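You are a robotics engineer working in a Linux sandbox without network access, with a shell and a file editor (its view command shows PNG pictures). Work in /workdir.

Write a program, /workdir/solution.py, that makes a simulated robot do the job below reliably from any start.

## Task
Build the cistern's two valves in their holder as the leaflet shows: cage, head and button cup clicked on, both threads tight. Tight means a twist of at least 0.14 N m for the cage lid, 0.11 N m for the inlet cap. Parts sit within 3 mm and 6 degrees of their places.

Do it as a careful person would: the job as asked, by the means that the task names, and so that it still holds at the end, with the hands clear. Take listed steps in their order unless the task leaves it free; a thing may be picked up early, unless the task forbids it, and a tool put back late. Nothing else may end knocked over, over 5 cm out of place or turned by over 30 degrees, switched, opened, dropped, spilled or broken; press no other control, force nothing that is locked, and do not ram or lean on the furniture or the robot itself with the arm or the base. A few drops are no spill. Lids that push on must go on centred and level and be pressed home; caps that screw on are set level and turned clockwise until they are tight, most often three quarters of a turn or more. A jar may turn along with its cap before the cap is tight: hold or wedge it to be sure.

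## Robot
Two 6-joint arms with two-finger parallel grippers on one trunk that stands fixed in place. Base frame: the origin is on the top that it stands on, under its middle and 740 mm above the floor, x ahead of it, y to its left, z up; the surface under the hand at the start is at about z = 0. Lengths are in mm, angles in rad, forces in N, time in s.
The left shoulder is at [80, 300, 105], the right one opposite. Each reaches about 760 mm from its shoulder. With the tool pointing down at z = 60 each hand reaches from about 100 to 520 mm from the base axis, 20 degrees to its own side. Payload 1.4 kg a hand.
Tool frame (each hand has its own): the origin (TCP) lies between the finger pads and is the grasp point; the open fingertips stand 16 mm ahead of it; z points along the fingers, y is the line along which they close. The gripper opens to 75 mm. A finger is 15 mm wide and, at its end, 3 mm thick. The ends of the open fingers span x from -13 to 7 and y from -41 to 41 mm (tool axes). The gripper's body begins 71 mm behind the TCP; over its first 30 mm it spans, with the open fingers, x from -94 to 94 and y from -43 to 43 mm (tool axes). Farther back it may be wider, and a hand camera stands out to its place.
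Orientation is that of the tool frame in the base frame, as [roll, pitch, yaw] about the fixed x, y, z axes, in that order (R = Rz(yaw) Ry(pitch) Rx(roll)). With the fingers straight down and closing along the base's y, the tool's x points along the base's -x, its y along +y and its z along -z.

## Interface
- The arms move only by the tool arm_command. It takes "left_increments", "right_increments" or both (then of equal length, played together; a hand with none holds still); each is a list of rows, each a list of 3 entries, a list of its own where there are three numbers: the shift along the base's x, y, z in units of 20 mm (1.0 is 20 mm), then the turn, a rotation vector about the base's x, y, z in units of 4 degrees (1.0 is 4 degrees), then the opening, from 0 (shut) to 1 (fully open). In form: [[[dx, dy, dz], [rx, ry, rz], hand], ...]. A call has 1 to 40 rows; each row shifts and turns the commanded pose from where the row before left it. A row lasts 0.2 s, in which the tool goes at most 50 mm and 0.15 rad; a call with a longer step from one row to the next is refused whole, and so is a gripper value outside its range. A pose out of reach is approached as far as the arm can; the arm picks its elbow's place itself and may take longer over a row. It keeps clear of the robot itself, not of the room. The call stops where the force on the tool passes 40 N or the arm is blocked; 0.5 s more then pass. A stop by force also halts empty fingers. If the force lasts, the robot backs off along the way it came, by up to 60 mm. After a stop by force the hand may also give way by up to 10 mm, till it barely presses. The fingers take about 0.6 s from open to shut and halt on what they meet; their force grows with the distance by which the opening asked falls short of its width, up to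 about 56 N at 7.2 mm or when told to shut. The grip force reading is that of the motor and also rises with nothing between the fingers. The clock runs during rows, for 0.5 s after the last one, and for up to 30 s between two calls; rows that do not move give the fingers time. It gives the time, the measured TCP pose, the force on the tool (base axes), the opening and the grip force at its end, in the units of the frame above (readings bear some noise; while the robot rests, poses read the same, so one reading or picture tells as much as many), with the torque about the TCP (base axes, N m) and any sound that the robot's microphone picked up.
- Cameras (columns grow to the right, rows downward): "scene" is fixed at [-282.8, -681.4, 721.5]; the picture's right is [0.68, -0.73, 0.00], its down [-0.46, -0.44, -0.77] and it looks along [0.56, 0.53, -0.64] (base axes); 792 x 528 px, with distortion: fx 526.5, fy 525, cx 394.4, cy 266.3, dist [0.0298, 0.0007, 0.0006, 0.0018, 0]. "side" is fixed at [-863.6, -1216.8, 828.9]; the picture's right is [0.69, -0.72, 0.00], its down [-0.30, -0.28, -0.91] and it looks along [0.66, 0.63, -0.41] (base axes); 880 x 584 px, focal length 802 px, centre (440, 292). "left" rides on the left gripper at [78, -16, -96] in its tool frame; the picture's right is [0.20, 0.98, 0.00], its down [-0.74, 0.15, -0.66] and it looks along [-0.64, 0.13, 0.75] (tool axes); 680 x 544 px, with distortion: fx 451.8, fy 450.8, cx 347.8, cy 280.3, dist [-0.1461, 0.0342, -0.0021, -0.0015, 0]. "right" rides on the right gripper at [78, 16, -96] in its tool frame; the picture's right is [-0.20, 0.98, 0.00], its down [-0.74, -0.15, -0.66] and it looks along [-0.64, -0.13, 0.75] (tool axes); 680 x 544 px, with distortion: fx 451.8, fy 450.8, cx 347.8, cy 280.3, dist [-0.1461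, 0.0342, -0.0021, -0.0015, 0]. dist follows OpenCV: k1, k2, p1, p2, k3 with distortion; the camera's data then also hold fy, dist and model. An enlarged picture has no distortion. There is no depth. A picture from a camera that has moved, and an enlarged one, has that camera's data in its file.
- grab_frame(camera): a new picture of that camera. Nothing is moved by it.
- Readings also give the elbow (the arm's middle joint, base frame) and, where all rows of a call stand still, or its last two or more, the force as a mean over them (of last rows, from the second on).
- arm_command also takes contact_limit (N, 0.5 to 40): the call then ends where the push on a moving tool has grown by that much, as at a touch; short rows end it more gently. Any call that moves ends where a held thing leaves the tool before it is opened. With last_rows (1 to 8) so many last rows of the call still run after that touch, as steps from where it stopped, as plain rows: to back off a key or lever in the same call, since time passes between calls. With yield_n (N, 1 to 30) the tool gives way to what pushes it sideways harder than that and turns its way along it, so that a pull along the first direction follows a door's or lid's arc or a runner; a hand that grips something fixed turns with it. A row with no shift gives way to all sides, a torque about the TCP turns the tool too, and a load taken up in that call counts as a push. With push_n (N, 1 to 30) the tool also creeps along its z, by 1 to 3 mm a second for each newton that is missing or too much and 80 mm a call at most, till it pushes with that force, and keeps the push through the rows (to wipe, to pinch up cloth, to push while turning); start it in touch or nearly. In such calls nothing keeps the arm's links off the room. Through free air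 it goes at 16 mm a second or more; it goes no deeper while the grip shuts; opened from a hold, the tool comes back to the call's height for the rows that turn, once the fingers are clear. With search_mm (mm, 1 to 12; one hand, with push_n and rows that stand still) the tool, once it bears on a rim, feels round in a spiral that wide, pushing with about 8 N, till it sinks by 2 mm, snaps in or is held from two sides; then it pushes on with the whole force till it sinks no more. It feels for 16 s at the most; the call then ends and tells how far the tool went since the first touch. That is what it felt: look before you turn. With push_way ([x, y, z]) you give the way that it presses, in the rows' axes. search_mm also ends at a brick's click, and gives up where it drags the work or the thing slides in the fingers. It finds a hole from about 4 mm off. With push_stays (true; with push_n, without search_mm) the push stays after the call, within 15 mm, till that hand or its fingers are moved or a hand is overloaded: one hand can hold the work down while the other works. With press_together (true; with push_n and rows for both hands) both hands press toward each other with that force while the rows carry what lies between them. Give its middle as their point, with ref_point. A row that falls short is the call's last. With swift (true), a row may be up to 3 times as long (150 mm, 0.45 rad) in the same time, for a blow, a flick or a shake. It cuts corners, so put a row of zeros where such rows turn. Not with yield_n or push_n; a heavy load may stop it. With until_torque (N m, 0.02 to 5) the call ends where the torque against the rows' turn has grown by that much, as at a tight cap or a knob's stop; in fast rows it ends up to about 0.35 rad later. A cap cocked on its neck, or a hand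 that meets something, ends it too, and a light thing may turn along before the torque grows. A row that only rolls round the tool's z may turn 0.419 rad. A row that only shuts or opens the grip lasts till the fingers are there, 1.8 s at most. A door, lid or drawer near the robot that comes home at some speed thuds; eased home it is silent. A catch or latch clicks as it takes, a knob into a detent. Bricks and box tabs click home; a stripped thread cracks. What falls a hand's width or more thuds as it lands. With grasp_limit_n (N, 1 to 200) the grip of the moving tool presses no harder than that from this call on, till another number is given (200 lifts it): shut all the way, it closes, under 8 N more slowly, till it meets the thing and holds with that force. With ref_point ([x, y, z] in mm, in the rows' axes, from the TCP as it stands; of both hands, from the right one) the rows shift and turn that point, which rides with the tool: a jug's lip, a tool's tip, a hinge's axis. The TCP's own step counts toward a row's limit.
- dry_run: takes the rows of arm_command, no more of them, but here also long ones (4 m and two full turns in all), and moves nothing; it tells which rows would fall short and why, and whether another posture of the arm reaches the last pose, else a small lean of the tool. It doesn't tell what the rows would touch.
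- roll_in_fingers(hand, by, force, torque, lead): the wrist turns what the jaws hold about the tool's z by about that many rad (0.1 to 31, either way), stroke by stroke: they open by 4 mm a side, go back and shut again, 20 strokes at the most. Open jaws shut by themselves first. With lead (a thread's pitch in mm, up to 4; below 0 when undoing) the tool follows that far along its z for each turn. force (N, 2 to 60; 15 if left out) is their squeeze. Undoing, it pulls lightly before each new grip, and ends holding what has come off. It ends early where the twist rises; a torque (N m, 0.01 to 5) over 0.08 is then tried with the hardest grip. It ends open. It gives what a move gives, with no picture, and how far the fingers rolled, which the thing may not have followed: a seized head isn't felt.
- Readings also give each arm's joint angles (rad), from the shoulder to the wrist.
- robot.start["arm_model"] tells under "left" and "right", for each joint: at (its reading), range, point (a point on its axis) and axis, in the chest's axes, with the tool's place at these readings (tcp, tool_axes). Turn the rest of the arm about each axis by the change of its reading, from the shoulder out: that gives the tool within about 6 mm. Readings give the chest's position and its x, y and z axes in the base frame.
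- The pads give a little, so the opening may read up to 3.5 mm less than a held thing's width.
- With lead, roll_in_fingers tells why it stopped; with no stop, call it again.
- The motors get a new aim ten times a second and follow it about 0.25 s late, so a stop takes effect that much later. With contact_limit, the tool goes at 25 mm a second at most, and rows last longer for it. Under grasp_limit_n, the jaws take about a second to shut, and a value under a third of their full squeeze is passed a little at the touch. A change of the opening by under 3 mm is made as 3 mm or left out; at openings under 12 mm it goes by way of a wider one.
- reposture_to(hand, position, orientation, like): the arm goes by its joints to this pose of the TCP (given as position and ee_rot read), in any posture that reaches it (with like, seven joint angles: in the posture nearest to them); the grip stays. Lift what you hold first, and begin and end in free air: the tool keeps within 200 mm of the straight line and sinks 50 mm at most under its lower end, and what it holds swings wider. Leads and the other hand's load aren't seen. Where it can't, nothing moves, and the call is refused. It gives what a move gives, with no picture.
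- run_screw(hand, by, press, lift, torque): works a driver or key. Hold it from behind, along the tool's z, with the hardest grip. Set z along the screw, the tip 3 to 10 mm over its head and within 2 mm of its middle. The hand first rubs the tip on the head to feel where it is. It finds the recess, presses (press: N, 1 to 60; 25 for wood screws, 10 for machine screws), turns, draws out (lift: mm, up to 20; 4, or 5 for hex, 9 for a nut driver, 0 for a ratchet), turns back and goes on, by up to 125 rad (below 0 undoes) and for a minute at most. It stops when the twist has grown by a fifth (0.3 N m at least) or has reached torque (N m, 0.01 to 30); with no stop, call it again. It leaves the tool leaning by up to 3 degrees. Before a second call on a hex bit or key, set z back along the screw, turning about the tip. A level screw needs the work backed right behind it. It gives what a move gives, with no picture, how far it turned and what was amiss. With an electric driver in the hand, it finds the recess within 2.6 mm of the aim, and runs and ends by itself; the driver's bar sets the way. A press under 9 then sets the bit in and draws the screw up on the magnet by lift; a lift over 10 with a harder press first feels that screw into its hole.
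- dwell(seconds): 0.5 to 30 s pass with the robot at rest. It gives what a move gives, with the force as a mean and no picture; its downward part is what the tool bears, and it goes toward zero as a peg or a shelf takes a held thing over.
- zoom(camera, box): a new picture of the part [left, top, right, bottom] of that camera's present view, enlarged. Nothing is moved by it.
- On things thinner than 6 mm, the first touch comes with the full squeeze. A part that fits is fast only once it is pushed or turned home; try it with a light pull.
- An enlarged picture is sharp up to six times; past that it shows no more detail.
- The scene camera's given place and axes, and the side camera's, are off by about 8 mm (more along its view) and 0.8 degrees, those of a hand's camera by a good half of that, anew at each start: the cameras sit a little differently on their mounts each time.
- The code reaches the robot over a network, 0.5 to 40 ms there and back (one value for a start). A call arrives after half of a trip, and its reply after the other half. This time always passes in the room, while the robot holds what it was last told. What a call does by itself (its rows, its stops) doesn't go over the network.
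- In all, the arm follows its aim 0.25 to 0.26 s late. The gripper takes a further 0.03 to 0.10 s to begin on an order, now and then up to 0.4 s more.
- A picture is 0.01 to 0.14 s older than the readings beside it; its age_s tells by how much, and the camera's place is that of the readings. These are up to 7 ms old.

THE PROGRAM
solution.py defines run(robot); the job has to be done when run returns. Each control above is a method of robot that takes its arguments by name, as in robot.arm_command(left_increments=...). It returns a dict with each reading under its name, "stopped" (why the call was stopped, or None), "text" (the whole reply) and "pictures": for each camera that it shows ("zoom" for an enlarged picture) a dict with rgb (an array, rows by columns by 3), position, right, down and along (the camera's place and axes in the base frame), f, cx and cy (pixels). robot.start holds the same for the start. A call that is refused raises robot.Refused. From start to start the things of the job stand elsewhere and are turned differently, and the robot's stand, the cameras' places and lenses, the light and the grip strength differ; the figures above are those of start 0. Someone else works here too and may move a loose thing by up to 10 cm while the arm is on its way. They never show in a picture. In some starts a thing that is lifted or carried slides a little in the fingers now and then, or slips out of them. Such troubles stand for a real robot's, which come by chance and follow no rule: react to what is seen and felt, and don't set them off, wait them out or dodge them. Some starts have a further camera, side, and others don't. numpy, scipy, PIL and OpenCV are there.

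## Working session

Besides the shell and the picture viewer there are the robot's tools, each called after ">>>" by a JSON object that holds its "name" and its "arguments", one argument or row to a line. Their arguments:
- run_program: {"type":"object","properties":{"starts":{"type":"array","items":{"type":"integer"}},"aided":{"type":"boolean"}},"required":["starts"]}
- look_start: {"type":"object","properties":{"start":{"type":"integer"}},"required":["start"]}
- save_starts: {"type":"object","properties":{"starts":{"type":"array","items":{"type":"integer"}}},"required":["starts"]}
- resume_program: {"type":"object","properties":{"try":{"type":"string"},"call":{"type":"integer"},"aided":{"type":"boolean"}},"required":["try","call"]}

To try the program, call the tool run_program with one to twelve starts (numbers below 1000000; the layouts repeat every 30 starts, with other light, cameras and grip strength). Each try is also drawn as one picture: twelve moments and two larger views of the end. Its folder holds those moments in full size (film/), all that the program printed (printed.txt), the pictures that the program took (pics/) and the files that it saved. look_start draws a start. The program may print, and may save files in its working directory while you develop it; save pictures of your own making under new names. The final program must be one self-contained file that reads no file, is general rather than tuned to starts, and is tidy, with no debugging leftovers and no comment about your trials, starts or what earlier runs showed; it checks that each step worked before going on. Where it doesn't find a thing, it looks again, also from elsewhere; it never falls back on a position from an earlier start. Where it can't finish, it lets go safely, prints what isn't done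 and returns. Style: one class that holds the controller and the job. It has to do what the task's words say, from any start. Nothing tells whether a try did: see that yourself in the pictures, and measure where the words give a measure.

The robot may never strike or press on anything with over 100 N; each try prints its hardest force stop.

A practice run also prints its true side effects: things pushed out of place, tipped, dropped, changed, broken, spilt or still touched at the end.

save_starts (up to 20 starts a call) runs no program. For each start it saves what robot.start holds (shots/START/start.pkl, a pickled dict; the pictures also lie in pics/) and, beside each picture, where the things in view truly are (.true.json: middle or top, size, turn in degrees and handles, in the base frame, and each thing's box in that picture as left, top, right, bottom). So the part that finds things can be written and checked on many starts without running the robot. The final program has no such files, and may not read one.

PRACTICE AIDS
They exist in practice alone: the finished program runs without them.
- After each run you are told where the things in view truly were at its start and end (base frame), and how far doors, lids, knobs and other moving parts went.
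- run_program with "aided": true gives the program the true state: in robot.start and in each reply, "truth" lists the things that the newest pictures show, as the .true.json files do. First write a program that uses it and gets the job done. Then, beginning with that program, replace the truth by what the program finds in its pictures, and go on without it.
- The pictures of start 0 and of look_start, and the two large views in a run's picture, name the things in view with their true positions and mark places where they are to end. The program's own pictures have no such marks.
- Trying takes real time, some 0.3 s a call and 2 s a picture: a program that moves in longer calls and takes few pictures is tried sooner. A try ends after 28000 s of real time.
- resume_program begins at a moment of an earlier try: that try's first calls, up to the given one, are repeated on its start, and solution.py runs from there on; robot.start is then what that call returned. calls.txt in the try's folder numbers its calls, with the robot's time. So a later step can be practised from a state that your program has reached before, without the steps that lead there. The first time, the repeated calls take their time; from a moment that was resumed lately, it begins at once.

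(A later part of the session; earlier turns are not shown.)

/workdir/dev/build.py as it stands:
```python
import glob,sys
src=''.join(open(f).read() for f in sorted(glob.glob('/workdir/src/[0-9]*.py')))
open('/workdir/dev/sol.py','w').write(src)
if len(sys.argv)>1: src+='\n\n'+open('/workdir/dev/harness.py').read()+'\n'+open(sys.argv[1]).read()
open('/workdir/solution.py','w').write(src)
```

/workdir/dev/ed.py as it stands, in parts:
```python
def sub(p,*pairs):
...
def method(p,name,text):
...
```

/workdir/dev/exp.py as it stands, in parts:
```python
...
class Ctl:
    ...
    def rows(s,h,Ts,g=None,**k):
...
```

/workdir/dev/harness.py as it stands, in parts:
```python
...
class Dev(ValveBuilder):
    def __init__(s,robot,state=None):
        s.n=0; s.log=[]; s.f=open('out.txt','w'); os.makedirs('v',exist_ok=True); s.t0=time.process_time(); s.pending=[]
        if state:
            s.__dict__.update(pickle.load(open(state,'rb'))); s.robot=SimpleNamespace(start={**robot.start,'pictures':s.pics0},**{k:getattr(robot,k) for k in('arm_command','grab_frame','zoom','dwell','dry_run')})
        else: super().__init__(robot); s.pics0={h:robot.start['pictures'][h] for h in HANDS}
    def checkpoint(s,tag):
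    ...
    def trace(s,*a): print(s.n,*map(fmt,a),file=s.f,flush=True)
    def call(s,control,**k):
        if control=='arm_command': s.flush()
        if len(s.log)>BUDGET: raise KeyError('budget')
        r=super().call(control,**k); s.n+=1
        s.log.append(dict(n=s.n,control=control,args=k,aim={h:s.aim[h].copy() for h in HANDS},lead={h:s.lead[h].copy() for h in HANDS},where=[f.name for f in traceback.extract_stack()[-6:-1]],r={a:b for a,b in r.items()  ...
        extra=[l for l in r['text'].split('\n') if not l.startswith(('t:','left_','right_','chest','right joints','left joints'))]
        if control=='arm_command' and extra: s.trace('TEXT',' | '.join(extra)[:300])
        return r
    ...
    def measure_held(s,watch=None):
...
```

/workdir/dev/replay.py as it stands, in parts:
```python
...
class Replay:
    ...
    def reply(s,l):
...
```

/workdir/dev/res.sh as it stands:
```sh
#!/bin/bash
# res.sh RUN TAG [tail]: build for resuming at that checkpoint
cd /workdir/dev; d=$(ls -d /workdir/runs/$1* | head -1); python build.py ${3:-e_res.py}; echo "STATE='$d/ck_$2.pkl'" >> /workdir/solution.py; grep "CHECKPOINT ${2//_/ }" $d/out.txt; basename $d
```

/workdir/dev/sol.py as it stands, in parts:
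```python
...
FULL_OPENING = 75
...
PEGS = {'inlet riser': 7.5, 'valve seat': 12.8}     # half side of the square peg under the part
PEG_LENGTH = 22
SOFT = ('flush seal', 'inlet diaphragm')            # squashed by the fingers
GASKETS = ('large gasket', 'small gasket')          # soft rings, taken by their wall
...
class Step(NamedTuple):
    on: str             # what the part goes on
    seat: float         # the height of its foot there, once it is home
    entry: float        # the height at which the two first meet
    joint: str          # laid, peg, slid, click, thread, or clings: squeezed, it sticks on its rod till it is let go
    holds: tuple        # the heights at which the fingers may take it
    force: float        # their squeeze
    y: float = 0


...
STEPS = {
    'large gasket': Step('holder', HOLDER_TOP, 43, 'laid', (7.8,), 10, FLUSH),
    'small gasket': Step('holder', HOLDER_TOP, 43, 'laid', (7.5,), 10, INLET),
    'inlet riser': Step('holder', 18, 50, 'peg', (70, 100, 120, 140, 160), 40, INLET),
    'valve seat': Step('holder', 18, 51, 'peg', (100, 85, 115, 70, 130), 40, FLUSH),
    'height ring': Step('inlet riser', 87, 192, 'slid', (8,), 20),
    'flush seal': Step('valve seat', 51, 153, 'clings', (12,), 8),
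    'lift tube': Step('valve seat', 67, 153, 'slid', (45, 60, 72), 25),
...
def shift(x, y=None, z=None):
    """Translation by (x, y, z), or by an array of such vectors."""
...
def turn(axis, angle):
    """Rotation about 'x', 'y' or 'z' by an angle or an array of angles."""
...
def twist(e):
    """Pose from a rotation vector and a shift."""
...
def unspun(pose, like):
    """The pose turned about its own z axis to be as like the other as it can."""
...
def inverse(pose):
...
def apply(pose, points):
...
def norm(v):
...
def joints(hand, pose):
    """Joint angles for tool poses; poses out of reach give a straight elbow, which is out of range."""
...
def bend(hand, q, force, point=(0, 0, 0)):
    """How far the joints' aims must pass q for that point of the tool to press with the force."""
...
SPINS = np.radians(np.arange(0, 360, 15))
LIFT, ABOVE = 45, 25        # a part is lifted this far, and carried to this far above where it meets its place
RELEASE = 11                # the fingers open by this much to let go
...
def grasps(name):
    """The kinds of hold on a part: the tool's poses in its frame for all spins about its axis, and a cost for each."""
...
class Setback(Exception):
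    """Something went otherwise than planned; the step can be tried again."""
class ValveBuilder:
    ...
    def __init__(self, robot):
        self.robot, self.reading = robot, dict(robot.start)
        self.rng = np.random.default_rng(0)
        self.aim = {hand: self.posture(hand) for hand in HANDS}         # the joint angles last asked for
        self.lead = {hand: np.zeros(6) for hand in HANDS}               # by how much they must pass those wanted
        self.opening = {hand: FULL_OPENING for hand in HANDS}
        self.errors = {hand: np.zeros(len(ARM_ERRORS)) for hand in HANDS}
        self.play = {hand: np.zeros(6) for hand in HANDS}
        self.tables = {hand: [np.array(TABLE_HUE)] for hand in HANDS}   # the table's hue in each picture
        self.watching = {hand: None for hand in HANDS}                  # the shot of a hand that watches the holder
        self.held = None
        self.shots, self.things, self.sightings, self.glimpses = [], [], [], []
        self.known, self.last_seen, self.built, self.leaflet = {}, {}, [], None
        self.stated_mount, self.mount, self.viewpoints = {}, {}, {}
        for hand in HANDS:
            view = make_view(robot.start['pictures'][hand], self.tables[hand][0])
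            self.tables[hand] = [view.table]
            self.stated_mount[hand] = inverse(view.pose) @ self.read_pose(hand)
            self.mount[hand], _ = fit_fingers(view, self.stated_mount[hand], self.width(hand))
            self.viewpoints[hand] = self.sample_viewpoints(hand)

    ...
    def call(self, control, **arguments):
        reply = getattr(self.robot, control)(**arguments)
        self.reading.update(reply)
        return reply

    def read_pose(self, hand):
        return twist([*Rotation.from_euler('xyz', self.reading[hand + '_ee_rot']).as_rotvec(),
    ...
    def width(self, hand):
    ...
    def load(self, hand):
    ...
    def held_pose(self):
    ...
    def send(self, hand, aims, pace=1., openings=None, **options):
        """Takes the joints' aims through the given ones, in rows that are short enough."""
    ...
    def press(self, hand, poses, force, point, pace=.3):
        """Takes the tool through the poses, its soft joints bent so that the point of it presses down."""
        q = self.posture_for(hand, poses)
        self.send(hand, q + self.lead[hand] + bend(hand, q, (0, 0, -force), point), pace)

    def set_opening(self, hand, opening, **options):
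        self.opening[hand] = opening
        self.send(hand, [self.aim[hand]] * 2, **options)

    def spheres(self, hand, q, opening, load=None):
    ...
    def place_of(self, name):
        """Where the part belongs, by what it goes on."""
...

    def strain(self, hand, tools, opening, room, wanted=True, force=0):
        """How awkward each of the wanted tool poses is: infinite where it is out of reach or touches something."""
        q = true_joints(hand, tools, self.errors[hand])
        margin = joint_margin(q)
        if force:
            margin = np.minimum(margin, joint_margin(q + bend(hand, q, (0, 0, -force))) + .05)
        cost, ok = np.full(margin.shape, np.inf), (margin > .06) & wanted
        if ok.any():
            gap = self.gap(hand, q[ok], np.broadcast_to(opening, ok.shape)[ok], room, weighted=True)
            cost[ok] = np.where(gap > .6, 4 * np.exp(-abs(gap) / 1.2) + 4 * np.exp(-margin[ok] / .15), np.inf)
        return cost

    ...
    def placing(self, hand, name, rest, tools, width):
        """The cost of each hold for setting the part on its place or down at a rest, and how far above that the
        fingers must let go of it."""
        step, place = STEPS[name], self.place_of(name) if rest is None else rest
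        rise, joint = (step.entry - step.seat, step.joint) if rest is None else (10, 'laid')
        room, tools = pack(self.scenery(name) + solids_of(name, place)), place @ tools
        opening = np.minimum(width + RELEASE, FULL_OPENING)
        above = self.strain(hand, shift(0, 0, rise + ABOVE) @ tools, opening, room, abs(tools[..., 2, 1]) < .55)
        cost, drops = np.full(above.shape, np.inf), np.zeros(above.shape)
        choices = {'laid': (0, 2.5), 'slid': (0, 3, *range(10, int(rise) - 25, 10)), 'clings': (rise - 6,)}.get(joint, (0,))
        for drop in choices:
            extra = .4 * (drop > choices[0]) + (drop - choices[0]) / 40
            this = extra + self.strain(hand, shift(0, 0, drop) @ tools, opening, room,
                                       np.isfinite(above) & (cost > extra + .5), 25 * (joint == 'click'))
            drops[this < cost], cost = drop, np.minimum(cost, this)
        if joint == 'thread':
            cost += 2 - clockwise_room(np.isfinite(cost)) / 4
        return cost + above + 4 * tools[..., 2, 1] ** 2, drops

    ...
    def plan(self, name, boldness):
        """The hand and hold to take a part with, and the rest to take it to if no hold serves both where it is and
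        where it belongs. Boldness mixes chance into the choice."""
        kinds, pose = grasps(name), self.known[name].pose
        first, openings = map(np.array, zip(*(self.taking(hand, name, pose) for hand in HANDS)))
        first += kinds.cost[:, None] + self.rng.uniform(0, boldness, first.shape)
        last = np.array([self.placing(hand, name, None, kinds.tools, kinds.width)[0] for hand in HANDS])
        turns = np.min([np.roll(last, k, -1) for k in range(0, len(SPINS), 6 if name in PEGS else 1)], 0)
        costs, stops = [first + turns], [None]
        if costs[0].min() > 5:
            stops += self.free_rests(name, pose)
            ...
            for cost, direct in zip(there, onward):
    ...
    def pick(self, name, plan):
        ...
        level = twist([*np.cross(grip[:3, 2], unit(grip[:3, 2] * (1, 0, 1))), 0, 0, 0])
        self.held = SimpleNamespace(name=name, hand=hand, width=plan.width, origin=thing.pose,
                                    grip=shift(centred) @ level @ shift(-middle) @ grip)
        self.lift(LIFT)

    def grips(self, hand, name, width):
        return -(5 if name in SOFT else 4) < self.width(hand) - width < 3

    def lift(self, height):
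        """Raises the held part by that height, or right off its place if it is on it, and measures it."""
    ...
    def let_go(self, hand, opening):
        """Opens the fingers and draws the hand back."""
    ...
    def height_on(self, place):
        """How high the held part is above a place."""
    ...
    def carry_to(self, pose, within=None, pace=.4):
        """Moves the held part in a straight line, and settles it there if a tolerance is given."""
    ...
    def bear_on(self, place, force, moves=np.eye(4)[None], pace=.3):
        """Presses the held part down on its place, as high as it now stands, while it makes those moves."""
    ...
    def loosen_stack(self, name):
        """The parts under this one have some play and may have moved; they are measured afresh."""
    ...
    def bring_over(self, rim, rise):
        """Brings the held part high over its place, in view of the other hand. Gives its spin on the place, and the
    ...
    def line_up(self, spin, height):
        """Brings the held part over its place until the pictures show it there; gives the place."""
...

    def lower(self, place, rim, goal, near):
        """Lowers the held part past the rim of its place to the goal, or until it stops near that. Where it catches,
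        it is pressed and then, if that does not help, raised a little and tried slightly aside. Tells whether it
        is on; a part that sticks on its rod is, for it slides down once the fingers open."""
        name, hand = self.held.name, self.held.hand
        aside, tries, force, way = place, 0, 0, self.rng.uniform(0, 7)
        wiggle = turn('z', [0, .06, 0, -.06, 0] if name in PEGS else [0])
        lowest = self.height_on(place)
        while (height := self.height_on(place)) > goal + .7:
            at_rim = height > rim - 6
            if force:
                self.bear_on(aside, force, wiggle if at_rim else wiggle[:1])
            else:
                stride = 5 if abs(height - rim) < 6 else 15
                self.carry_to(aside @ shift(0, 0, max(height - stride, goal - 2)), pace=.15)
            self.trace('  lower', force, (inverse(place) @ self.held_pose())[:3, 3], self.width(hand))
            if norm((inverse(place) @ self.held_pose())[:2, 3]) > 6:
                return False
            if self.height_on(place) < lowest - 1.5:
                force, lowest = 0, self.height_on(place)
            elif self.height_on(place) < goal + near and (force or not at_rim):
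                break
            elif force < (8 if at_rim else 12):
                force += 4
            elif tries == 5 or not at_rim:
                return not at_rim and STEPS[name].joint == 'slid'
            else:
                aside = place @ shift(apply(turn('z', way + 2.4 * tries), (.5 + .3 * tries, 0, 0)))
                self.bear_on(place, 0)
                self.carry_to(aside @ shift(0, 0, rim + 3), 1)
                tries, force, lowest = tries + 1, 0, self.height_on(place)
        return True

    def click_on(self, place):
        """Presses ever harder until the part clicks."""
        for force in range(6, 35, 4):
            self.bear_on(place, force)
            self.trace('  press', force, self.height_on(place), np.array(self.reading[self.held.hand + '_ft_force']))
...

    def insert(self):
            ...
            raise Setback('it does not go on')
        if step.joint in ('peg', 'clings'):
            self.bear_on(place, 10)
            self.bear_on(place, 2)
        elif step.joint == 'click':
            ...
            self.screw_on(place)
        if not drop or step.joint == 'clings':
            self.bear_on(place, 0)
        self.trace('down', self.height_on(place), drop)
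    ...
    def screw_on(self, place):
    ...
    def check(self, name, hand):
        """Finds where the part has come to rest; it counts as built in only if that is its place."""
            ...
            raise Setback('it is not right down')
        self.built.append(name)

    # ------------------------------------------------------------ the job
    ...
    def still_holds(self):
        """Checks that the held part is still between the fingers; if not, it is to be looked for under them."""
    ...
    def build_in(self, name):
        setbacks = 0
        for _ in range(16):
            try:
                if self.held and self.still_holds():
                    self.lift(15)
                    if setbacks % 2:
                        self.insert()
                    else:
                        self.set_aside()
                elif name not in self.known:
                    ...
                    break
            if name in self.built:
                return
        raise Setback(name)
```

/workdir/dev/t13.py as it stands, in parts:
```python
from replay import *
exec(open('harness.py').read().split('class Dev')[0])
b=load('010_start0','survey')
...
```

```bash
cd /workdir; cut -c1-150 runs/032_start1/out.txt | head -42
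```

```text
245 grip 10 f 8 [-0.6 -1.3 94.9] [-1.2 -0.3  6.5] 17.80 11.90
246 grip 10 f 12 [-0.  -1.9 93.7] [-0.4 -0.2  9.5] 17.80 11.50
247 grip 10 f 16 [ 0.4 -3.1 90.2] [-0.3 -0.3 15. ] 17.80 11.30
248   slide [ 0.8 -2.1 86.6] [-0.4  1.1 15.3] 17.60 10.70
249   slide [ 0.6 -1.8 82.2] [ 0.4 -1.  14.4] 17.60 10.90
250   rest [-0.  -0.2 84.3] [-2.1 -0.5 -1.2] 17.60 11.50
252 grip 35 f 8 [-0.1 -1.1 83.1] [-0.6 -1.1  4.9] 17.20 28.00
253 grip 35 f 12 [-0.1 -1.6 82.5] [ 0.1 -0.6 12.9] 17.20 28.00
254 grip 35 f 16 [ 0.4 -2.5 81.6] [-1.3 -1.  13.7] 17.20 28.20
255 grip 35 f 20 [ 1.4 -3.9 72.8] [ 1.7  1.  14.9] 17.20 28.60
256   slide [ 0.2 -3.8 61. ] [ 1.  -0.4 14.8] 17.20 27.70
257   slide [ 0.5 -4.  49.3] [ 1.3  0.2 14.8] 17.20 28.10
258   rest [ 0.2 -0.5 51.4] [-2.3  1.1 -0.9] 17.20 28.30
260 grip 4 f 8 [ 0.1 -1.4 50.5] [ 0.9 -0.2  7.5] 17.80 7.50
261 grip 4 f 12 [ 0.6 -1.9 49.9] [ 1.4  0.8 11.7] 17.80 7.50
262 grip 4 f 16 [ 0.9 -3.1 48.3] [ 0.6 -0.4 14.8] 17.80 7.50
263 grip 4 f 20 [ 0.7 -4.2 40. ] [ 0.5  1.3 14.3] 17.80 7.50
264   slide [ 0.9 -3.8 28. ] [ 1.2  0.5 15.3] 17.80 7.70
265   slide [ 0.9 -4.2 16.6] [ 0.9  0.5 15.7] 17.80 8.00
266   rest [-0.3 -0.6 19. ] [ 1.7 -0.2  1.2] 17.80 7.50
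```

```bash
cd /workdir/dev; export OMP_NUM_THREADS=1; python - <<'EOF'
from ed import *
sub('1',"'clings', (12,), 8)","'tight', (12,), 35)","""    joint: str          # laid, peg, slid, click, thread, or clings: squeezed, it sticks on its rod till it is let go
""","""    joint: str          # laid, peg, slid, tight, click or thread
""")
sub('6',"""        choices = {'laid': (0, 2.5), 'slid': (0, 3, *range(10, int(rise) - 25, 10)), 'clings': (rise - 6,)}.get(joint, (0,))
        for drop in choices:
            extra = .4 * (drop > choices[0]) + (drop - choices[0]) / 40
""","""        for drop in {'laid': (0, 2.5), 'slid': (0, 3, *range(10, int(rise) - 25, 10))}.get(joint, (0,)):
            extra = .4 * (drop > 0) + drop / 40
""","25 * (joint == 'click')","25 * (joint in ('tight', 'click'))")
method('7','lower','''
    def lower(self, place, rim, goal, near):
        """Lowers the held part past the rim of its place to the goal, or until it stops near that, with as much force
        as it needs. Where it catches on the rim, it is raised a little and tried slightly aside."""
        held, joint = self.held, STEPS[self.held.name].joint
        aside, tries, force, stalled, way = place, 0, 0, False, self.rng.uniform(0, 7)
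        wiggle = turn('z', [0, .06, 0, -.06, 0] if joint == 'peg' else [0])
        while (height := self.height_on(place)) > goal + .7:
            at_rim = height > rim - 6
            stride = 0 if stalled else min(5 if abs(height - rim) < 6 else 15, height - goal + 2)
            if stalled:
                self.bear_on(aside, force, wiggle if at_rim else wiggle[:1])
            elif force:
                self.bear_on(aside, force, shift(0, 0, [-stride / 2, -stride]))
            else:
                self.carry_to(aside @ shift(0, 0, height - stride), pace=.15)
            x, y, z = (inverse(place) @ self.held_pose())[:3, 3]
            self.trace('  lower', force, np.array([x, y, z]), self.width(held.hand))
            stalled = z > height - 1.5
            if np.hypot(x, y) > 6 + force / 4:
                return False
            if not stalled:
                force = 0 if at_rim and joint != 'tight' else min(max(force + .5 * (z - height + stride), 0), 28) * (force > 0)
                held.drag = force
            elif z < goal + near and (force or not at_rim):
                break
            elif force < (16 if at_rim else 28) - (8 if at_rim else 16) * (joint not in ('tight', 'slid')[:2 - at_rim]):
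                force += 4
            elif tries == 5 or not at_rim:
                return False
            else:
                aside = place @ shift(apply(turn('z', way + 2.4 * tries), (.5 + .3 * tries, 0, 0)))
                self.bear_on(place, 0)
                self.carry_to(aside @ shift(0, 0, rim + 3), 1)
                tries, force, stalled = tries + 1, 0, False
        return True
''')
sub('7',"""elif force < (16 if at_rim else 28) - (8 if at_rim else 16) * (joint not in ('tight', 'slid')[:2 - at_rim]):""",
"""elif force < {'tight': (28, 24), 'slid': (28, 8)}.get(joint, (12, 8))[int(at_rim)]:""",
"""        if not drop or step.joint == 'clings':
""","""        if not drop or self.held.drag:
""","""        if step.joint in ('peg', 'clings'):
            self.bear_on(place, 10)
""","""        if step.joint == 'peg' or self.held.drag and not drop:
            self.bear_on(place, min(self.held.drag + 9, 33))
""","origin=thing.pose,","origin=thing.pose, drag=0,")
EOF
bash res.sh 022_start1 height_ring
```

```text
221 CHECKPOINT height ring t275 c22
022_start1
```

>>> {"name": "resume_program", "arguments": {
  "try": "022_start1",
  "call": 221
}}

```text
start 1: the program ran to its end; ended at 340 s after 49 calls; force stops 0; side effects: none; picture: runs/033_start1/film.png
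truly, at the start (base frame, mm): large gasket middle [439.0, -8.0, 6.0], turned -25.0 degrees; valve seat middle [575.0, -87.0, 77.0], turned 14.0 degrees; flush seal middle [185.0, -280.0, 8.0], turned 12.0 degrees; lift tube middle [160.0, 65.0, 43.0], turned 37.0 degrees; flush float middle [233.0, -199.0, 18.0], turned 161.0 degrees; full flush ring middle [486.0, -188.0, 11.0], turned -62.0 degrees; half flush stud middle [74.0, -108.0, 16.0], turned 153.0 degrees; small gasket middle [216.0, -353.0, 5.0], turned 52.0 degrees; inlet riser middle [475.0, -504.0, 16.0], turned -174.0 degrees; height ring middle [242.0, -640.0, 7.0], turned -179.0 degrees; inlet float middle [286.0, -279.0, 24.0], turned 101.0 degrees; inlet diaphragm middle [467.0, -756.0, 14.0], turned 159.0 degrees; valve cage middle [204.0, -94.0, 28.0], turned 176.0 degrees; cage lid middle [431.0, 186.0, 14.0], turned 175.0 degrees; button cup middle [327.0, -44.0, 14.0], turned -118.0 degrees; inlet head middle [331.0, -564.0, 19.0], turned -142.0 degrees
truly, at the end (base frame, mm): large gasket middle [390.0, -256.0, 46.0], turned -82.0 degrees; valve seat middle [390.0, -255.0, 95.0], turned 1.0 degrees; flush seal middle [229.0, 3.0, 8.0], turned 15.0 degrees; lift tube middle [160.0, 65.0, 43.0], turned 37.0 degrees; flush float middle [233.0, -199.0, 18.0], turned 161.0 degrees; full flush ring middle [486.0, -188.0, 11.0], turned -62.0 degrees; half flush stud middle [74.0, -108.0, 16.0], turned 153.0 degrees; small gasket middle [389.0, -390.0, 46.0], turned 35.0 degrees; inlet riser middle [389.0, -390.0, 115.0], turned 3.0 degrees; height ring middle [389.0, -391.0, 113.0], turned -172.0 degrees; inlet float middle [286.0, -279.0, 24.0], turned 101.0 degrees; inlet diaphragm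 middle [467.0, -756.0, 14.0], turned 159.0 degrees; valve cage middle [204.0, -94.0, 28.0], turned 176.0 degrees; cage lid middle [431.0, 186.0, 14.0], turned 175.0 degrees; button cup middle [327.0, -44.0, 14.0], turned -118.0 degrees; inlet head middle [331.0, -564.0, 19.0], turned -142.0 degrees
Setback('flush seal')
```

```bash
cd /workdir; cut -c1-150 runs/033_start1/out.txt | grep -v "lower 0 " | head -130
```

```text
221 plan flush seal cost 5.7 right h12 t0 open 43 rest (array([230.,   0.]), array([0., 0., 1.]))
233 gripped 16.60 18.60 28.90
235  held r 0.73 dg 1.4d 0.7 
237  held r 0.72 dg 0.1d 0.4 
243 plan flush seal cost 2.3 right h12 t45 open 43 rest None
252 gripped 12.20 18.60 30.20
254 forget flush seal
254 SETBACK flush seal the fingers missed it
256 plan flush seal cost 2.5 right h12 t45 open 43 rest None
268 gripped 11.80 18.60 30.80
270 forget flush seal
270 SETBACK flush seal the fingers missed it
270 Setback('flush seal')
```

```bash
cd /workdir/dev; export OMP_NUM_THREADS=1; python - <<'EOF'
from ed import *
sub('1',"'tight', (12,), 35)","'tight', (12,), 14)")
sub('7',"-(5 if name in SOFT else 4)","-(8 if name in SOFT else 4)")
EOF
bash res.sh 022_start1 height_ring
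```

```text
221 CHECKPOINT height ring t275 c22
022_start1
```

>>> {"name": "resume_program", "arguments": {
  "try": "022_start1",
  "call": 221
}}

```text
start 1: the program ran to its end; ended at 400 s after 123 calls; force stops 0; side effects: cv seal is still touched; picture: runs/034_start1/film.png
truly, at the start (base frame, mm): large gasket middle [439.0, -8.0, 6.0], turned -25.0 degrees; valve seat middle [575.0, -87.0, 77.0], turned 14.0 degrees; flush seal middle [185.0, -280.0, 8.0], turned 12.0 degrees; lift tube middle [160.0, 65.0, 43.0], turned 37.0 degrees; flush float middle [233.0, -199.0, 18.0], turned 161.0 degrees; full flush ring middle [486.0, -188.0, 11.0], turned -62.0 degrees; half flush stud middle [74.0, -108.0, 16.0], turned 153.0 degrees; small gasket middle [216.0, -353.0, 5.0], turned 52.0 degrees; inlet riser middle [475.0, -504.0, 16.0], turned -174.0 degrees; height ring middle [242.0, -640.0, 7.0], turned -179.0 degrees; inlet float middle [286.0, -279.0, 24.0], turned 101.0 degrees; inlet diaphragm middle [467.0, -756.0, 14.0], turned 159.0 degrees; valve cage middle [204.0, -94.0, 28.0], turned 176.0 degrees; cage lid middle [431.0, 186.0, 14.0], turned 175.0 degrees; button cup middle [327.0, -44.0, 14.0], turned -118.0 degrees; inlet head middle [331.0, -564.0, 19.0], turned -142.0 degrees
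truly, at the end (base frame, mm): large gasket middle [390.0, -256.0, 46.0], turned -82.0 degrees; valve seat middle [388.0, -254.0, 205.0], turned -13.0 degrees; flush seal middle [387.0, -254.0, 188.0], turned -29.0 degrees; lift tube middle [160.0, 65.0, 43.0], turned 37.0 degrees; flush float middle [233.0, -199.0, 18.0], turned 161.0 degrees; full flush ring middle [486.0, -188.0, 11.0], turned -62.0 degrees; half flush stud middle [74.0, -108.0, 16.0], turned 153.0 degrees; small gasket middle [389.0, -390.0, 46.0], turned 35.0 degrees; inlet riser middle [389.0, -390.0, 115.0], turned 3.0 degrees; height ring middle [389.0, -391.0, 113.0], turned -172.0 degrees; inlet float middle [286.0, -279.0, 24.0], turned 101.0 degrees; inlet diaphragm middle [467.0, -756.0, 14.0], turned 159.0 degrees; valve cage middle [204.0, -94.0, 28.0], turned 176.0 degrees; cage lid middle [431.0, 186.0, 14.0], turned 175.0 degrees; button cup middle [327.0, -44.0, 14.0], turned -118.0 degrees; inlet head middle [331.0, -564.0, 19.0], turned -142.0 degrees
Setback('flush seal')
```

```bash
cd /workdir; cut -c1-150 runs/034_start1/out.txt | grep -v "lower 0 " | head -130
```

```text
221 plan flush seal cost 5.7 right h12 t0 open 43 rest (array([230.,   0.]), array([0., 0., 1.]))
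232 gripped 17.00 18.60 10.00
234  held r 0.84 dg 1.2d 0.6 
236  held r 0.86 dg 0.1d 0.2 
243 plan flush seal cost 2.3 right h12 t45 open 43 rest None
253 gripped 12.20 18.60 9.70
255  held r 0.79 dg 0.3d 0.2 
258  held r 0.83 lz 0.73 dg 0.6d 0.2 off 0.1d 2.2 0.3 127.9
261  held r 0.86 lz 0.76 dg 0.1d 0.4 off 0.2d -0.5 -0.7 105.1
264   lower 4 [-0.2  0.4 98. ] 11.80
265   lower 8 [-1.1  0.6 95.7] 16.80
266   lower 6.89 [-0.1  1.5 90.5] 17.40
267   lower 11.79 [ 0.6  0.1 83.5] 17.40
268   lower 15.80 [-1.1 -1.1 66.9] 17.40
269   lower 14.95 [-0.7 -1.5 52.1] 17.40
270   lower 15.08 [-0.9 -1.5 37. ] 17.40
271   lower 15.02 [-1.1 -2.  21.1] 17.40
272   lower 14.59 [-0.6 -2.   5.3] 17.40
273   lower 14.19 [-0.7 -2.  -1.3] 17.40
274 TEXT stops so far: 1 | stopped in row 6 (right hand): the arm was blocked; the commanded pose is now the measured one
274 SETBACK flush seal stopped in row 6 (right hand): the arm was blocked; the commanded pose is now the measured one
276 TEXT stops so far: 1
277  held r 0.61 dg 1.8d 0.6 
278 TEXT stops so far: 1
279 TEXT stops so far: 1
281 TEXT stops so far: 1
283  held r 0.75 lz 0.78 dg 1.5d 0.9 off 2.1d -10.6 -2.6 115.1
284 TEXT stops so far: 1
285 TEXT stops so far: 1
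286 TEXT stops so far: 1
287 TEXT stops so far: 1
288 TEXT stops so far: 1
289 TEXT stops so far: 1
291  held r 0.79 lz 0.73 dg 0.1d 0.7 off 0.2d 0.1 -0.8 105.1
292 TEXT stops so far: 1
293 TEXT stops so far: 1
294 TEXT stops so far: 1
295 TEXT stops so far: 1
296 TEXT stops so far: 1
297 TEXT stops so far: 1
298 TEXT stops so far: 1
299 TEXT stops so far: 1
299   lower 0.00 [ 5.2  3.2 21.8] 17.40
300 TEXT stops so far: 1
302  held r 0.73 lz 0.73 dg 1.6d 0.1 off 1.4d -1.6 0.1 108.8
303 TEXT stops so far: 1
305  held r 0.76 lz 0.76 dg 0.1d 0.2 off 0.6d -1.9 -0.5 105.1
306 TEXT stops so far: 1
308  held r 0.76 lz 0.70 dg 0.1d 0.7 off 0.4d -0.0 -1.6 104.6
309 TEXT stops so far: 1
310 TEXT stops so far: 1
311 TEXT stops so far: 1
313  held r 0.68 lz 0.65 dg 0.2d 0.1 off 0.3d -0.7 0.1 105.6
314 TEXT stops so far: 1
315 TEXT stops so far: 1
316 TEXT stops so far: 1
317 TEXT stops so far: 1
318 TEXT stops so far: 1
318   lower 0.00 [ 0.4  0.8 49.6] 17.40
319 TEXT stops so far: 1
320 TEXT stops so far: 1
320   lower 0.00 [ 2.7  2.1 22.3] 17.40
321 TEXT stops so far: 1
321   lower 0.00 [ 6.1  3.  20.8] 17.60
322 TEXT stops so far: 1
324  held r 0.67 lz 0.74 dg 4.4d 2.1 off 4.0d -2.7 2.4 112.5
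325 TEXT stops so far: 1
326 TEXT stops so far: 1
328  held r 0.70 lz 0.70 dg 0.4d 0.5 off 0.4d -1.4 -0.0 105.1
329 TEXT stops so far: 1
331  held r 0.69 lz 0.68 dg 0.1d 0.2 off 0.4d -1.3 -0.2 105.8
332 TEXT stops so far: 1
334  held r 0.69 lz 0.74 dg 0.8d 0.8 off 1.0d -0.6 -0.7 106.4
335 TEXT stops so far: 1
336 TEXT stops so far: 1
336   lower 0.00 [ 0.5  0.2 97.5] 17.60
337 TEXT stops so far: 1
337   lower 0.00 [-0.4  0.5 92.5] 17.60
338 TEXT stops so far: 1
338   lower 0.00 [ 0.1  0.1 77.5] 17.60
339 TEXT stops so far: 1
339   lower 0.00 [-0.9  1.2 62.6] 17.60
340 TEXT stops so far: 1
340   lower 0.00 [-0.7  0.5 47.8] 17.60
341 TEXT stops so far: 1
341   lower 0.00 [-0.8  1.3 32.8] 17.60
342 TEXT stops so far: 1
342   lower 0.00 [ 3.   1.7 23. ] 17.60
343 TEXT stops so far: 1
343   lower 0.00 [ 5.6  3.6 22.2] 17.60
344 TEXT stops so far: 1
344 SETBACK flush seal it does not go on
344 Setback('flush seal')
```

```bash
cd /workdir/dev; python lg.py 034_start1 266 276 | cut -c1-190; python lg.py 032_start1 253 266 | cut -c1-170; python - <<'EOF'
import pickle
from sol import *
np.set_printoptions(precision=2,suppress=True,linewidth=200)
for run,ns in(('034_start1',(273,274)),('032_start1',(255,263)),('027_start1',(251,346))):
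  for l in pickle.load(open(f'/workdir/runs/{run}/log.pkl','rb')):
    if l['n'] in ns:
        q=np.array(l['r']['right_joint angles']); rows=np.array([r[0]+r[1] for r in l['args']['right_increments']])
        p=twist([*Rotation.from_euler('xyz',l['r']['right_ee_rot']).as_rotvec(),*l['r']['right_position']])
        print(run,l['n'],len(rows),rows.sum(0)*(20,20,20,4,4,4),'dq deg',np.degrees(l['aim']['right']-joints('right',p)),'t',l['r']['t'])
EOF
```

```text
266 lower/bear_on/press r 2 pos [ 384.3 -251.7  180.6] aim-pos [-25.   -3.7 -40.5] F [-0.5  0.1 10.1] w 17.4/0 g18 
267 lower/bear_on/press r 4 pos [ 384.4 -253.1  173.6] aim-pos [-45.1  -5.2 -57.8] F [-3.5  1.1 15.4] w 17.4/0 g17 
268 lower/bear_on/press r 4 pos [ 382.7 -253.   157. ] aim-pos [-61.5  -8.1 -61.9] F [ 0.5 -0.7 15. ] w 17.4/0 g17 
269 lower/bear_on/press r 2 pos [ 382.7 -253.5  142.2] aim-pos [-59.9  -7.5 -60.8] F [-1.2 -0.1 14.7] w 17.4/0 g18 
270 lower/bear_on/press r 2 pos [ 382.4 -253.3  127.1] aim-pos [-62.   -8.2 -60.6] F [-1.1 -0.3 15. ] w 17.4/0 g17 
271 lower/bear_on/press r 2 pos [ 382.  -253.5  111.2] aim-pos [-63.2  -8.4 -59.2] F [ 0.4 -0.3 14.4] w 17.4/0 g17 
272 lower/bear_on/press r 2 pos [ 382.3 -253.7   95.4] aim-pos [-63.2  -8.3 -57.3] F [-0.3  1.1 14.7] w 17.4/0 g17 
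273 lower/bear_on/press r 2 pos [ 382.2 -253.6   88.8] aim-pos [-62.   -8.3 -57.2] F [-1.   0.  14.3] w 17.4/0 g17 
274 insert/bear_on/press r 6 pos [ 385.6 -253.    89.6] aim-pos [-113.   -17.1  -82.2] F [-2.7 -0.9  4.5] w 17.4/0 g18 stopped in row 6 (right hand): the arm was blocked; the commanded pose 
275 dwell None
276 build_in/lift/glide r 10 pos [ 376.1 -254.5  205.1] aim-pos [ 9.8  0.7 13.7] F [-0.3 -1.7 -1.4] w 17.4/0 g18 
253 job/bear_on/press r 2 pos [ 387.6 -254.8  173.4] aim-pos [-26.7  -3.6 -31.4] F [ 0.1 -0.6 12.9] w 17.2/0 g28 
254 job/bear_on/press r 2 pos [ 386.9 -255.4  172.5] aim-pos [-36.2  -4.8 -40.4] F [-1.3 -1.  13.7] w 17.2/0 g28 
255 job/bear_on/press r 2 pos [ 386.1 -256.6  163.6] aim-pos [-46.   -5.4 -40.9] F [ 1.7  1.  14.9] w 17.2/0 g29 
256 job/bear_on/press r 2 pos [ 385.8 -255.5  151.8] aim-pos [-42.7  -5.8 -39.9] F [ 1.  -0.4 14.8] w 17.2/0 g28 
257 job/bear_on/press r 2 pos [ 385.6 -255.8  140.2] aim-pos [-44.2  -5.8 -40.1] F [ 1.3  0.2 14.8] w 17.2/0 g28 
258 job/bear_on/press r 8 pos [ 388.5 -255.1  142.3] aim-pos [ 0.4  1.6 -1.2] F [-2.3  1.1 -0.9] w 17.2/0 g28 
259 guarded/job/set_opening r 2 pos [ 388.3 -254.7  142.4] aim-pos [ 0.6  1.2 -1.3] F [-0.3  1.1  1.2] w 17.8/0 g8 
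260 job/bear_on/press r 4 pos [ 387.7 -255.1  141.4] aim-pos [-19.2  -1.9 -21. ] F [ 0.9 -0.2  7.5] w 17.8/0 g8 
261 job/bear_on/press r 2 pos [ 387.4 -255.6  140.8] aim-pos [-29.8  -3.2 -31.5] F [ 1.4  0.8 11.7] w 17.8/0 g8 
262 job/bear_on/press r 2 pos [ 386.3 -256.1  139.2] aim-pos [-40.   -4.6 -39.8] F [ 0.6 -0.4 14.8] w 17.8/0 g8 
263 job/bear_on/press r 2 pos [ 385.6 -256.   130.8] aim-pos [-51.   -6.6 -41.4] F [ 0.5  1.3 14.3] w 17.8/0 g8 
264 job/bear_on/press r 2 pos [ 385.8 -256.2  118.8] aim-pos [-47.5  -5.7 -39.5] F [ 1.2  0.5 15.3] w 17.8/0 g8 
265 job/bear_on/press r 2 pos [ 385.3 -256.3  107.4] aim-pos [-48.6  -5.8 -39.9] F [ 0.9  0.5 15.7] w 17.8/0 g8 
266 job/bear_on/press r 8 pos [ 388.1 -254.6  109.9] aim-pos [ 0.7  1.  -1.6] F [ 1.7 -0.2  1.2] w 17.8/0 g8 
034_start1 273 2 [ 1.08  0.12 -6.51  0.08 -0.53 -0.04] dq deg [ 0.19  3.22  4.18  9.97 -2.72  0.12] t 340.6
034_start1 274 6 [-47.6   -8.16 -24.18  -1.61  11.87   0.69] dq deg [ 0.24  4.97  6.6  18.3  -4.56 -0.1 ] t 342.8
032_start1 255 2 [-10.61  -1.79  -9.42  -0.59   3.44   0.  ] dq deg [0.26 3.59 3.82 7.94 0.56 0.2 ] t 314.0
032_start1 263 2 [-11.78  -1.93  -9.99  -0.59   3.45   0.  ] dq deg [0.18 3.35 4.25 7.67 0.68 0.34] t 323.0
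027_start1 251 2 [-9.7  -1.59 -9.72 -0.55  3.39 -0.01] dq deg [0.02 3.26 3.62 6.02 0.   0.01] t 307.3
027_start1 346 2 [-11.11  -1.76 -10.09  -0.55   3.4   -0.01] dq deg [0.29 3.66 3.51 6.21 0.55 0.13] t 402.9
```

```bash
cd /workdir/dev; export OMP_NUM_THREADS=1; python - <<'EOF'
from ed import *
sub('4',"""        self.send(hand, q + self.lead[hand] + bend(hand, q, (0, 0, -force), point), pace)
""","""        try:
            self.send(hand, q + self.lead[hand] + bend(hand, q, (0, 0, -force), point), pace)
        except Setback as stop:
            if 'blocked' not in str(stop):
                raise
""","""        self.reading.update(reply)
""","""        self.reading.update(reply)
        if self.held and 'click' in reply['text']:
            self.fastened.add(self.held.name)
""","""        self.known, self.last_seen, self.built, self.leaflet = {}, {}, [], None
""","""        self.known, self.last_seen, self.leaflet = {}, {}, None
        self.built, self.fastened = [], set()                           # parts on their places; those clicked or tight
""")
sub('6',"""    def strain(self""","""    def is_on(self, name, pose):
        \"\"\"Is a part at that pose already on its rod or neck, so that it can only go on from there?\"\"\"
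        step, off = STEPS[name], inverse(self.place_of(name)) @ pose
        return (step.joint not in ('laid', 'peg') and norm(off[:2, 3]) < 5 and off[2, 2] > .992
                and off[2, 3] < step.entry - step.seat - 4)

    def strain(self""",
"""        kinds, pose = grasps(name), self.known[name].pose
""","""        kinds, pose = grasps(name), self.known[name].pose
        on = self.is_on(name, pose)
        if on:
            self.known[name].pose = self.known[name].prior = pose = unspun(pose, self.place_of(name))
""","""for k in range(0, len(SPINS), 6 if name in PEGS else 1)], 0)""","""for k in range(0, 1 if on else len(SPINS), 6 if name in PEGS else 1)], 0)""",
"""        if costs[0].min() > 5:""","""        if costs[0].min() > 5 and not on:""")
sub('7',"""        self.lift(LIFT)
""","""        if not self.is_on(name, thing.pose):
            self.lift(LIFT)
""")
method('7','click_on','''
    def press_home(self, place):
        """Presses the held part ever harder: till it clicks if it is to, else well beyond the force it slides with."""
        name, drag = self.held.name, self.held.drag
        for force in np.arange(drag + 4.5, 36 if STEPS[name].joint == 'click' else min(drag + 10, 33), 4):
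            if name not in self.fastened:
                self.bear_on(place, force)
                self.trace('  press', force, self.height_on(place), np.array(self.reading[self.held.hand + '_ft_force']))
        self.bear_on(place, 2)
''')
method('7','insert','''
    def set_on(self):
        """Brings the held part to its place and lowers it there. Gives the place and the height to let go at."""
        name, step = self.held.name, STEPS[self.held.name]
        rise = step.entry - step.seat
        rim = PEG_LENGTH if step.joint == 'peg' else rise
        near = {'click': 7, 'thread': 14}.get(step.joint, 2 if name in GASKETS else 3.5)
        if self.is_on(name, self.held_pose()):
            place = unspun(self.place_of(name), self.held_pose())
            _, (drop,) = self.placing(self.held.hand, name, None, (inverse(self.place_of(name)) @ place @ inverse(self.held.grip))[None], self.held.width)
            self.lower(place, rim, drop, near)
            return place, drop
        spin, drop = self.bring_over(rim, rise)
        for attempt in range(3):
            if attempt:
                self.loosen_stack(name)
                self.measure_held(apply(self.place_of(name), (0, 0, rise + 10)))
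            place = self.line_up(spin, rise + 4)
            if rim < rise:
                place = self.line_up(spin, rim + 4)
            if self.lower(place, rim, drop, near) or step.joint == 'tight' and self.height_on(place) < rim - 4:
                return place, drop
            self.bear_on(place, 0)
            self.carry_to(place @ shift(0, 0, rise + 8))
        raise Setback('it does not go on')

    def insert(self):
        joint = STEPS[self.held.name].joint
        place, drop = self.set_on()
        if joint == 'thread':
            self.screw_on(place)
        elif joint in ('peg', 'tight', 'click') or self.held.drag and not drop:
            self.press_home(place)
        if not drop or self.held.drag:
            self.bear_on(place, 0)
        self.trace('down', self.height_on(place), drop)
        self.release()

    def release(self):
        """Lets go of the held part on its place and checks it there."""
        name, hand = self.held.name, self.held.hand
        self.loosen_stack(name)
        self.last_seen[name] = SimpleNamespace(name=name, pose=unspun(self.place_of(name), self.held_pose()))
        self.let_go(hand, min(self.held.width + RELEASE, FULL_OPENING))
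        self.check(name, hand)
''')
sub('7',"""        self.built.append(name)
""","""        if step.joint in ('click', 'thread') and name not in self.fastened:
            raise Setback('it is not fast')
        self.built.append(name)
""","""                if self.held and self.still_holds():
                    self.lift(15)
""","""                if self.held and self.still_holds():
                    if self.is_on(name, self.held_pose()):
                        self.release()
                        continue
                    self.lift(15)
""","""        for _ in range(16):
            try:
""","""        for _ in range(16):
            if name in self.built:
                return
            try:
""","""            if name in self.built:
                return
        raise Setback(name)""","""        raise Setback(name)""")
EOF
python - <<'EOF'
s=open('harness.py').read()
s=s.replace("extra=[l for l in r['text'].split('\\n') if not l.startswith(('t:',","extra=[l for l in r['text'].split('\\n') if not l.startswith(('stops so far','t:',")
s=s.replace("        if state:\n","        if state:\n            s.fastened=set()\n")
open('harness.py','w').write(s)
EOF
bash res.sh 022_start1 height_ring
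```

```text
221 CHECKPOINT height ring t275 c22
022_start1
```

>>> {"name": "resume_program", "arguments": {
  "try": "022_start1",
  "call": 221
}}

```text
start 1: the program ran to its end; ended at 540 s after 235 calls; force stops 0; side effects: none; picture: runs/035_start1/film.png
truly, at the start (base frame, mm): large gasket middle [439.0, -8.0, 6.0], turned -25.0 degrees; valve seat middle [575.0, -87.0, 77.0], turned 14.0 degrees; flush seal middle [185.0, -280.0, 8.0], turned 12.0 degrees; lift tube middle [160.0, 65.0, 43.0], turned 37.0 degrees; flush float middle [233.0, -199.0, 18.0], turned 161.0 degrees; full flush ring middle [486.0, -188.0, 11.0], turned -62.0 degrees; half flush stud middle [74.0, -108.0, 16.0], turned 153.0 degrees; small gasket middle [216.0, -353.0, 5.0], turned 52.0 degrees; inlet riser middle [475.0, -504.0, 16.0], turned -174.0 degrees; height ring middle [242.0, -640.0, 7.0], turned -179.0 degrees; inlet float middle [286.0, -279.0, 24.0], turned 101.0 degrees; inlet diaphragm middle [467.0, -756.0, 14.0], turned 159.0 degrees; valve cage middle [204.0, -94.0, 28.0], turned 176.0 degrees; cage lid middle [431.0, 186.0, 14.0], turned 175.0 degrees; button cup middle [327.0, -44.0, 14.0], turned -118.0 degrees; inlet head middle [331.0, -564.0, 19.0], turned -142.0 degrees
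truly, at the end (base frame, mm): large gasket middle [390.0, -256.0, 46.0], turned -82.0 degrees; valve seat middle [390.0, -255.0, 95.0], turned 1.0 degrees; flush seal middle [390.0, -256.0, 77.0], turned -18.0 degrees; lift tube middle [389.0, -256.0, 128.0], turned -26.0 degrees; flush float middle [389.0, -256.0, 107.0], turned 101.0 degrees; full flush ring middle [486.0, -188.0, 11.0], turned -62.0 degrees; half flush stud middle [74.0, -108.0, 16.0], turned 153.0 degrees; small gasket middle [390.0, -390.0, 45.0], turned 34.0 degrees; inlet riser middle [390.0, -390.0, 114.0], turned 1.0 degrees; height ring middle [390.0, -391.0, 112.0], turned -173.0 degrees; inlet float middle [391.0, -391.0, 143.0], turned 38.0 degrees; inlet diaphragm middle [467.0, -756.0, 14.0], turned 159.0 degrees; valve cage middle [204.0, -94.0, 28.0], turned 176.0 degrees; cage lid middle [431.0, 186.0, 14.0], turned 175.0 degrees; button cup middle [327.0, -44.0, 14.0], turned -118.0 degrees; inlet head middle [390.0, -391.0, 211.0], turned -158.0 degrees
Setback('inlet head')
```

```bash
cd /workdir; cut -c1-150 runs/035_start1/out.txt | grep -v "lower 0" | head -130
```

```text
221 plan flush seal cost 5.7 right h12 t0 open 43 rest (array([230.,   0.]), array([0., 0., 1.]))
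232 gripped 17.00 18.60 10.50
234  held r 0.87 dg 1.1d 0.5 
236  held r 0.82 dg 0.1d 0.2 
242 plan flush seal cost 2.3 right h12 t45 open 43 rest None
253 gripped 12.20 18.60 10.40
255  held r 0.78 dg 0.3d 0.3 
258  held r 0.82 lz 0.76 dg 0.3d 0.2 off 0.1d 2.7 0.9 127.4
262  held r 0.83 lz 0.76 dg 0.1d 0.8 off 0.3d 0.2 -1.5 104.4
266  held r 0.83 lz 0.75 dg 0.2d 0.1 off 0.5d -0.0 -0.7 105.6
270   lower 4.00 [-0.  1. 98.] 13.20
271   lower 8.00 [-0.2  0.  95.9] 15.50
272   lower 6.97 [ 1.1  0.2 90.6] 17.40
273   lower 11.79 [ 1.   0.2 85. ] 17.40
274   lower 16.50 [-0.7 -1.8 67.4] 17.40
275   lower 15.20 [-0.5 -2.1 52. ] 17.40
276   lower 15.01 [-0.2 -2.1 38.5] 17.40
277   lower 15.73 [-1.9 -1.3 22.8] 17.40
278   lower 15.41 [-1.6 -2.3  7.7] 17.40
279   lower 15.33 [-1.5 -2.7 -3.1] 17.40
280   press 19.25 -8.46 [ 0.9  0.4 16.5]
281   press 23.25 -11.48 [ 0.8  1.4 24. ]
283 down 0.11 0.00
287 check 0.89 0.78
287   off deg[ 0.1 -0.4 -0. ] mm[ 0.7 -0.9 -0.7]
287 CHECKPOINT flush seal t353 c6
287 plan lift tube cost 0.5 right h39 t45 open 46 rest None
297 gripped 21.00 22.00 21.10
299  held r 0.83 dg 0.5d 3.5 
303  held r 0.79 lz 0.82 dg 1.0d 0.3 off 0.8d -0.4 -0.6 111.3
309  held r 0.71 lz 0.83 dg 0.4d 0.5 off 0.5d -1.1 0.3 90.5
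314  held r 0.71 lz 0.82 dg 0.1d 0.6 off 0.2d -0.1 -0.7 90.5
324 down 1.32 0.00
328 check 0.78 0.80
328   off deg[-0.1 -0.1 -0. ] mm[ 0.6 -0.1 -0.2]
328 CHECKPOINT lift tube t403 c12
328 plan inlet float cost 0.7 right h22 t45 open 75 rest None
337 gripped 52.90 54.00 19.20
339  held r 0.89 dg 0.5d 0.8 
342  held r 0.92 lz 0.84 dg 0.4d 0.5 off 0.6d -1.2 1.2 115.3
346  held r 0.92 lz 0.82 dg 0.1d 0.2 off 0.2d 1.3 -0.5 95.7
349  held r 0.92 lz 0.78 dg 0.1d 0.3 off 0.2d 0.7 -0.2 95.5
358 down 0.21 0.00
362 check 0.85 0.85
362   off deg[ 0.   0.6 -0. ] mm[ 0.9  0.8 -0. ]
362 CHECKPOINT inlet float t436 c15
362 plan flush float cost 0.9 right h14 t45 open 67 rest None
368 gripped 42.20 43.00 18.50
370  held r 0.51 dg 0.3d 1.0 
373  held r 0.82 lz 0.84 dg 0.4d 0.3 off 0.6d 1.4 1.3 109.9
376  held r 0.63 lz 0.80 dg 2.5d 1.6 off 2.5d 0.5 0.8 85.0
381  held r 0.86 lz 0.78 dg 2.4d 1.2 off 2.2d 0.0 -1.0 86.7
385  held r 0.91 lz 0.78 dg 0.1d 0.3 off 0.4d -0.1 0.6 87.2
394 down 0.97 0.00
398 check 0.88 0.93
398   off deg[ 0.3  0.3 -0. ] mm[ 0.6  0.7 -0. ]
398 CHECKPOINT flush float t473 c19
398 plan inlet head cost 0.6 right h23 t45 open 66 rest None
404 gripped 40.30 42.00 49.80
406  held r 0.69 dg 0.1d 0.4 
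409  held r 0.61 lz 0.80 dg 0.2d 0.4 off 0.5d 4.0 -0.7 43.8
414  held r 0.59 lz 0.76 dg 0.1d 0.3 off 0.2d 0.4 -0.5 22.5
418   lower 4 [-1.9 -0.2 11.3] 40.30
420   lower 4 [ 1.2 -0.9  9.6] 40.30
421   lower 8 [-1.1 -0.7  4.8] 40.30
422   lower 5.62 [ 1.  -0.5  4.4] 40.30
423   press 10.12 2.93 [0.  0.8 8.4]
424   press 14.12 0.82 [ 1.7 -0.2 14. ]
425   press 18.12 -3.70 [ 1.9 -1.  15.8]
426 TEXT heard: snap
426   press 22.12 -10.33 [ 2.4 -0.9 19.4]
427   press 26.12 -11.97 [ 2.  -1.8 26.4]
428   press 30.12 -13.09 [ 0.3  1.5 29. ]
429   press 34.12 -13.98 [ 0.9 -0.7 34.7]
431 down 0.68 0.00
435 check 0.65 0.68
435   off deg[-1.1 -0.2 -0. ] mm[-0.6  0.9  0.3]
435 SETBACK inlet head it is not fast
435 plan inlet head cost 0.7 right h23 t55 open 66 rest None
442 gripped 40.90 42.00 50.30
443   press 4.50 -0.50 [ 1.2 -0.3  6. ]
444   press 8.50 -1.68 [ 1.8 -0.7 10.3]
445   press 12.50 -3.91 [ 1.3 -0.7 11.6]
446   press 16.50 -7.84 [ 0.8  1.2 15.1]
447   press 20.50 -11.38 [ 1.2 -0.7 20.7]
448   press 24.50 -12.64 [ 1.2 -1.1 25.8]
449 TEXT stopped in row 3 (right hand): the arm was blocked; the commanded pose is now the measured one
449   press 28.50 1.67 [-0.7  0.9  2.9]
450 TEXT stopped in row 24 (right hand): the arm was blocked; the commanded pose is now the measured one
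450   press 32.50 3.54 [-0.1 -0.1  3.2]
452 down -0.27 0.00
456 check 0.76 0.69
456   off deg[-2.3 -0.2 -0. ] mm[0.9 0.6 0.5]
456 SETBACK inlet head it is not fast
456 Setback('inlet head')
```

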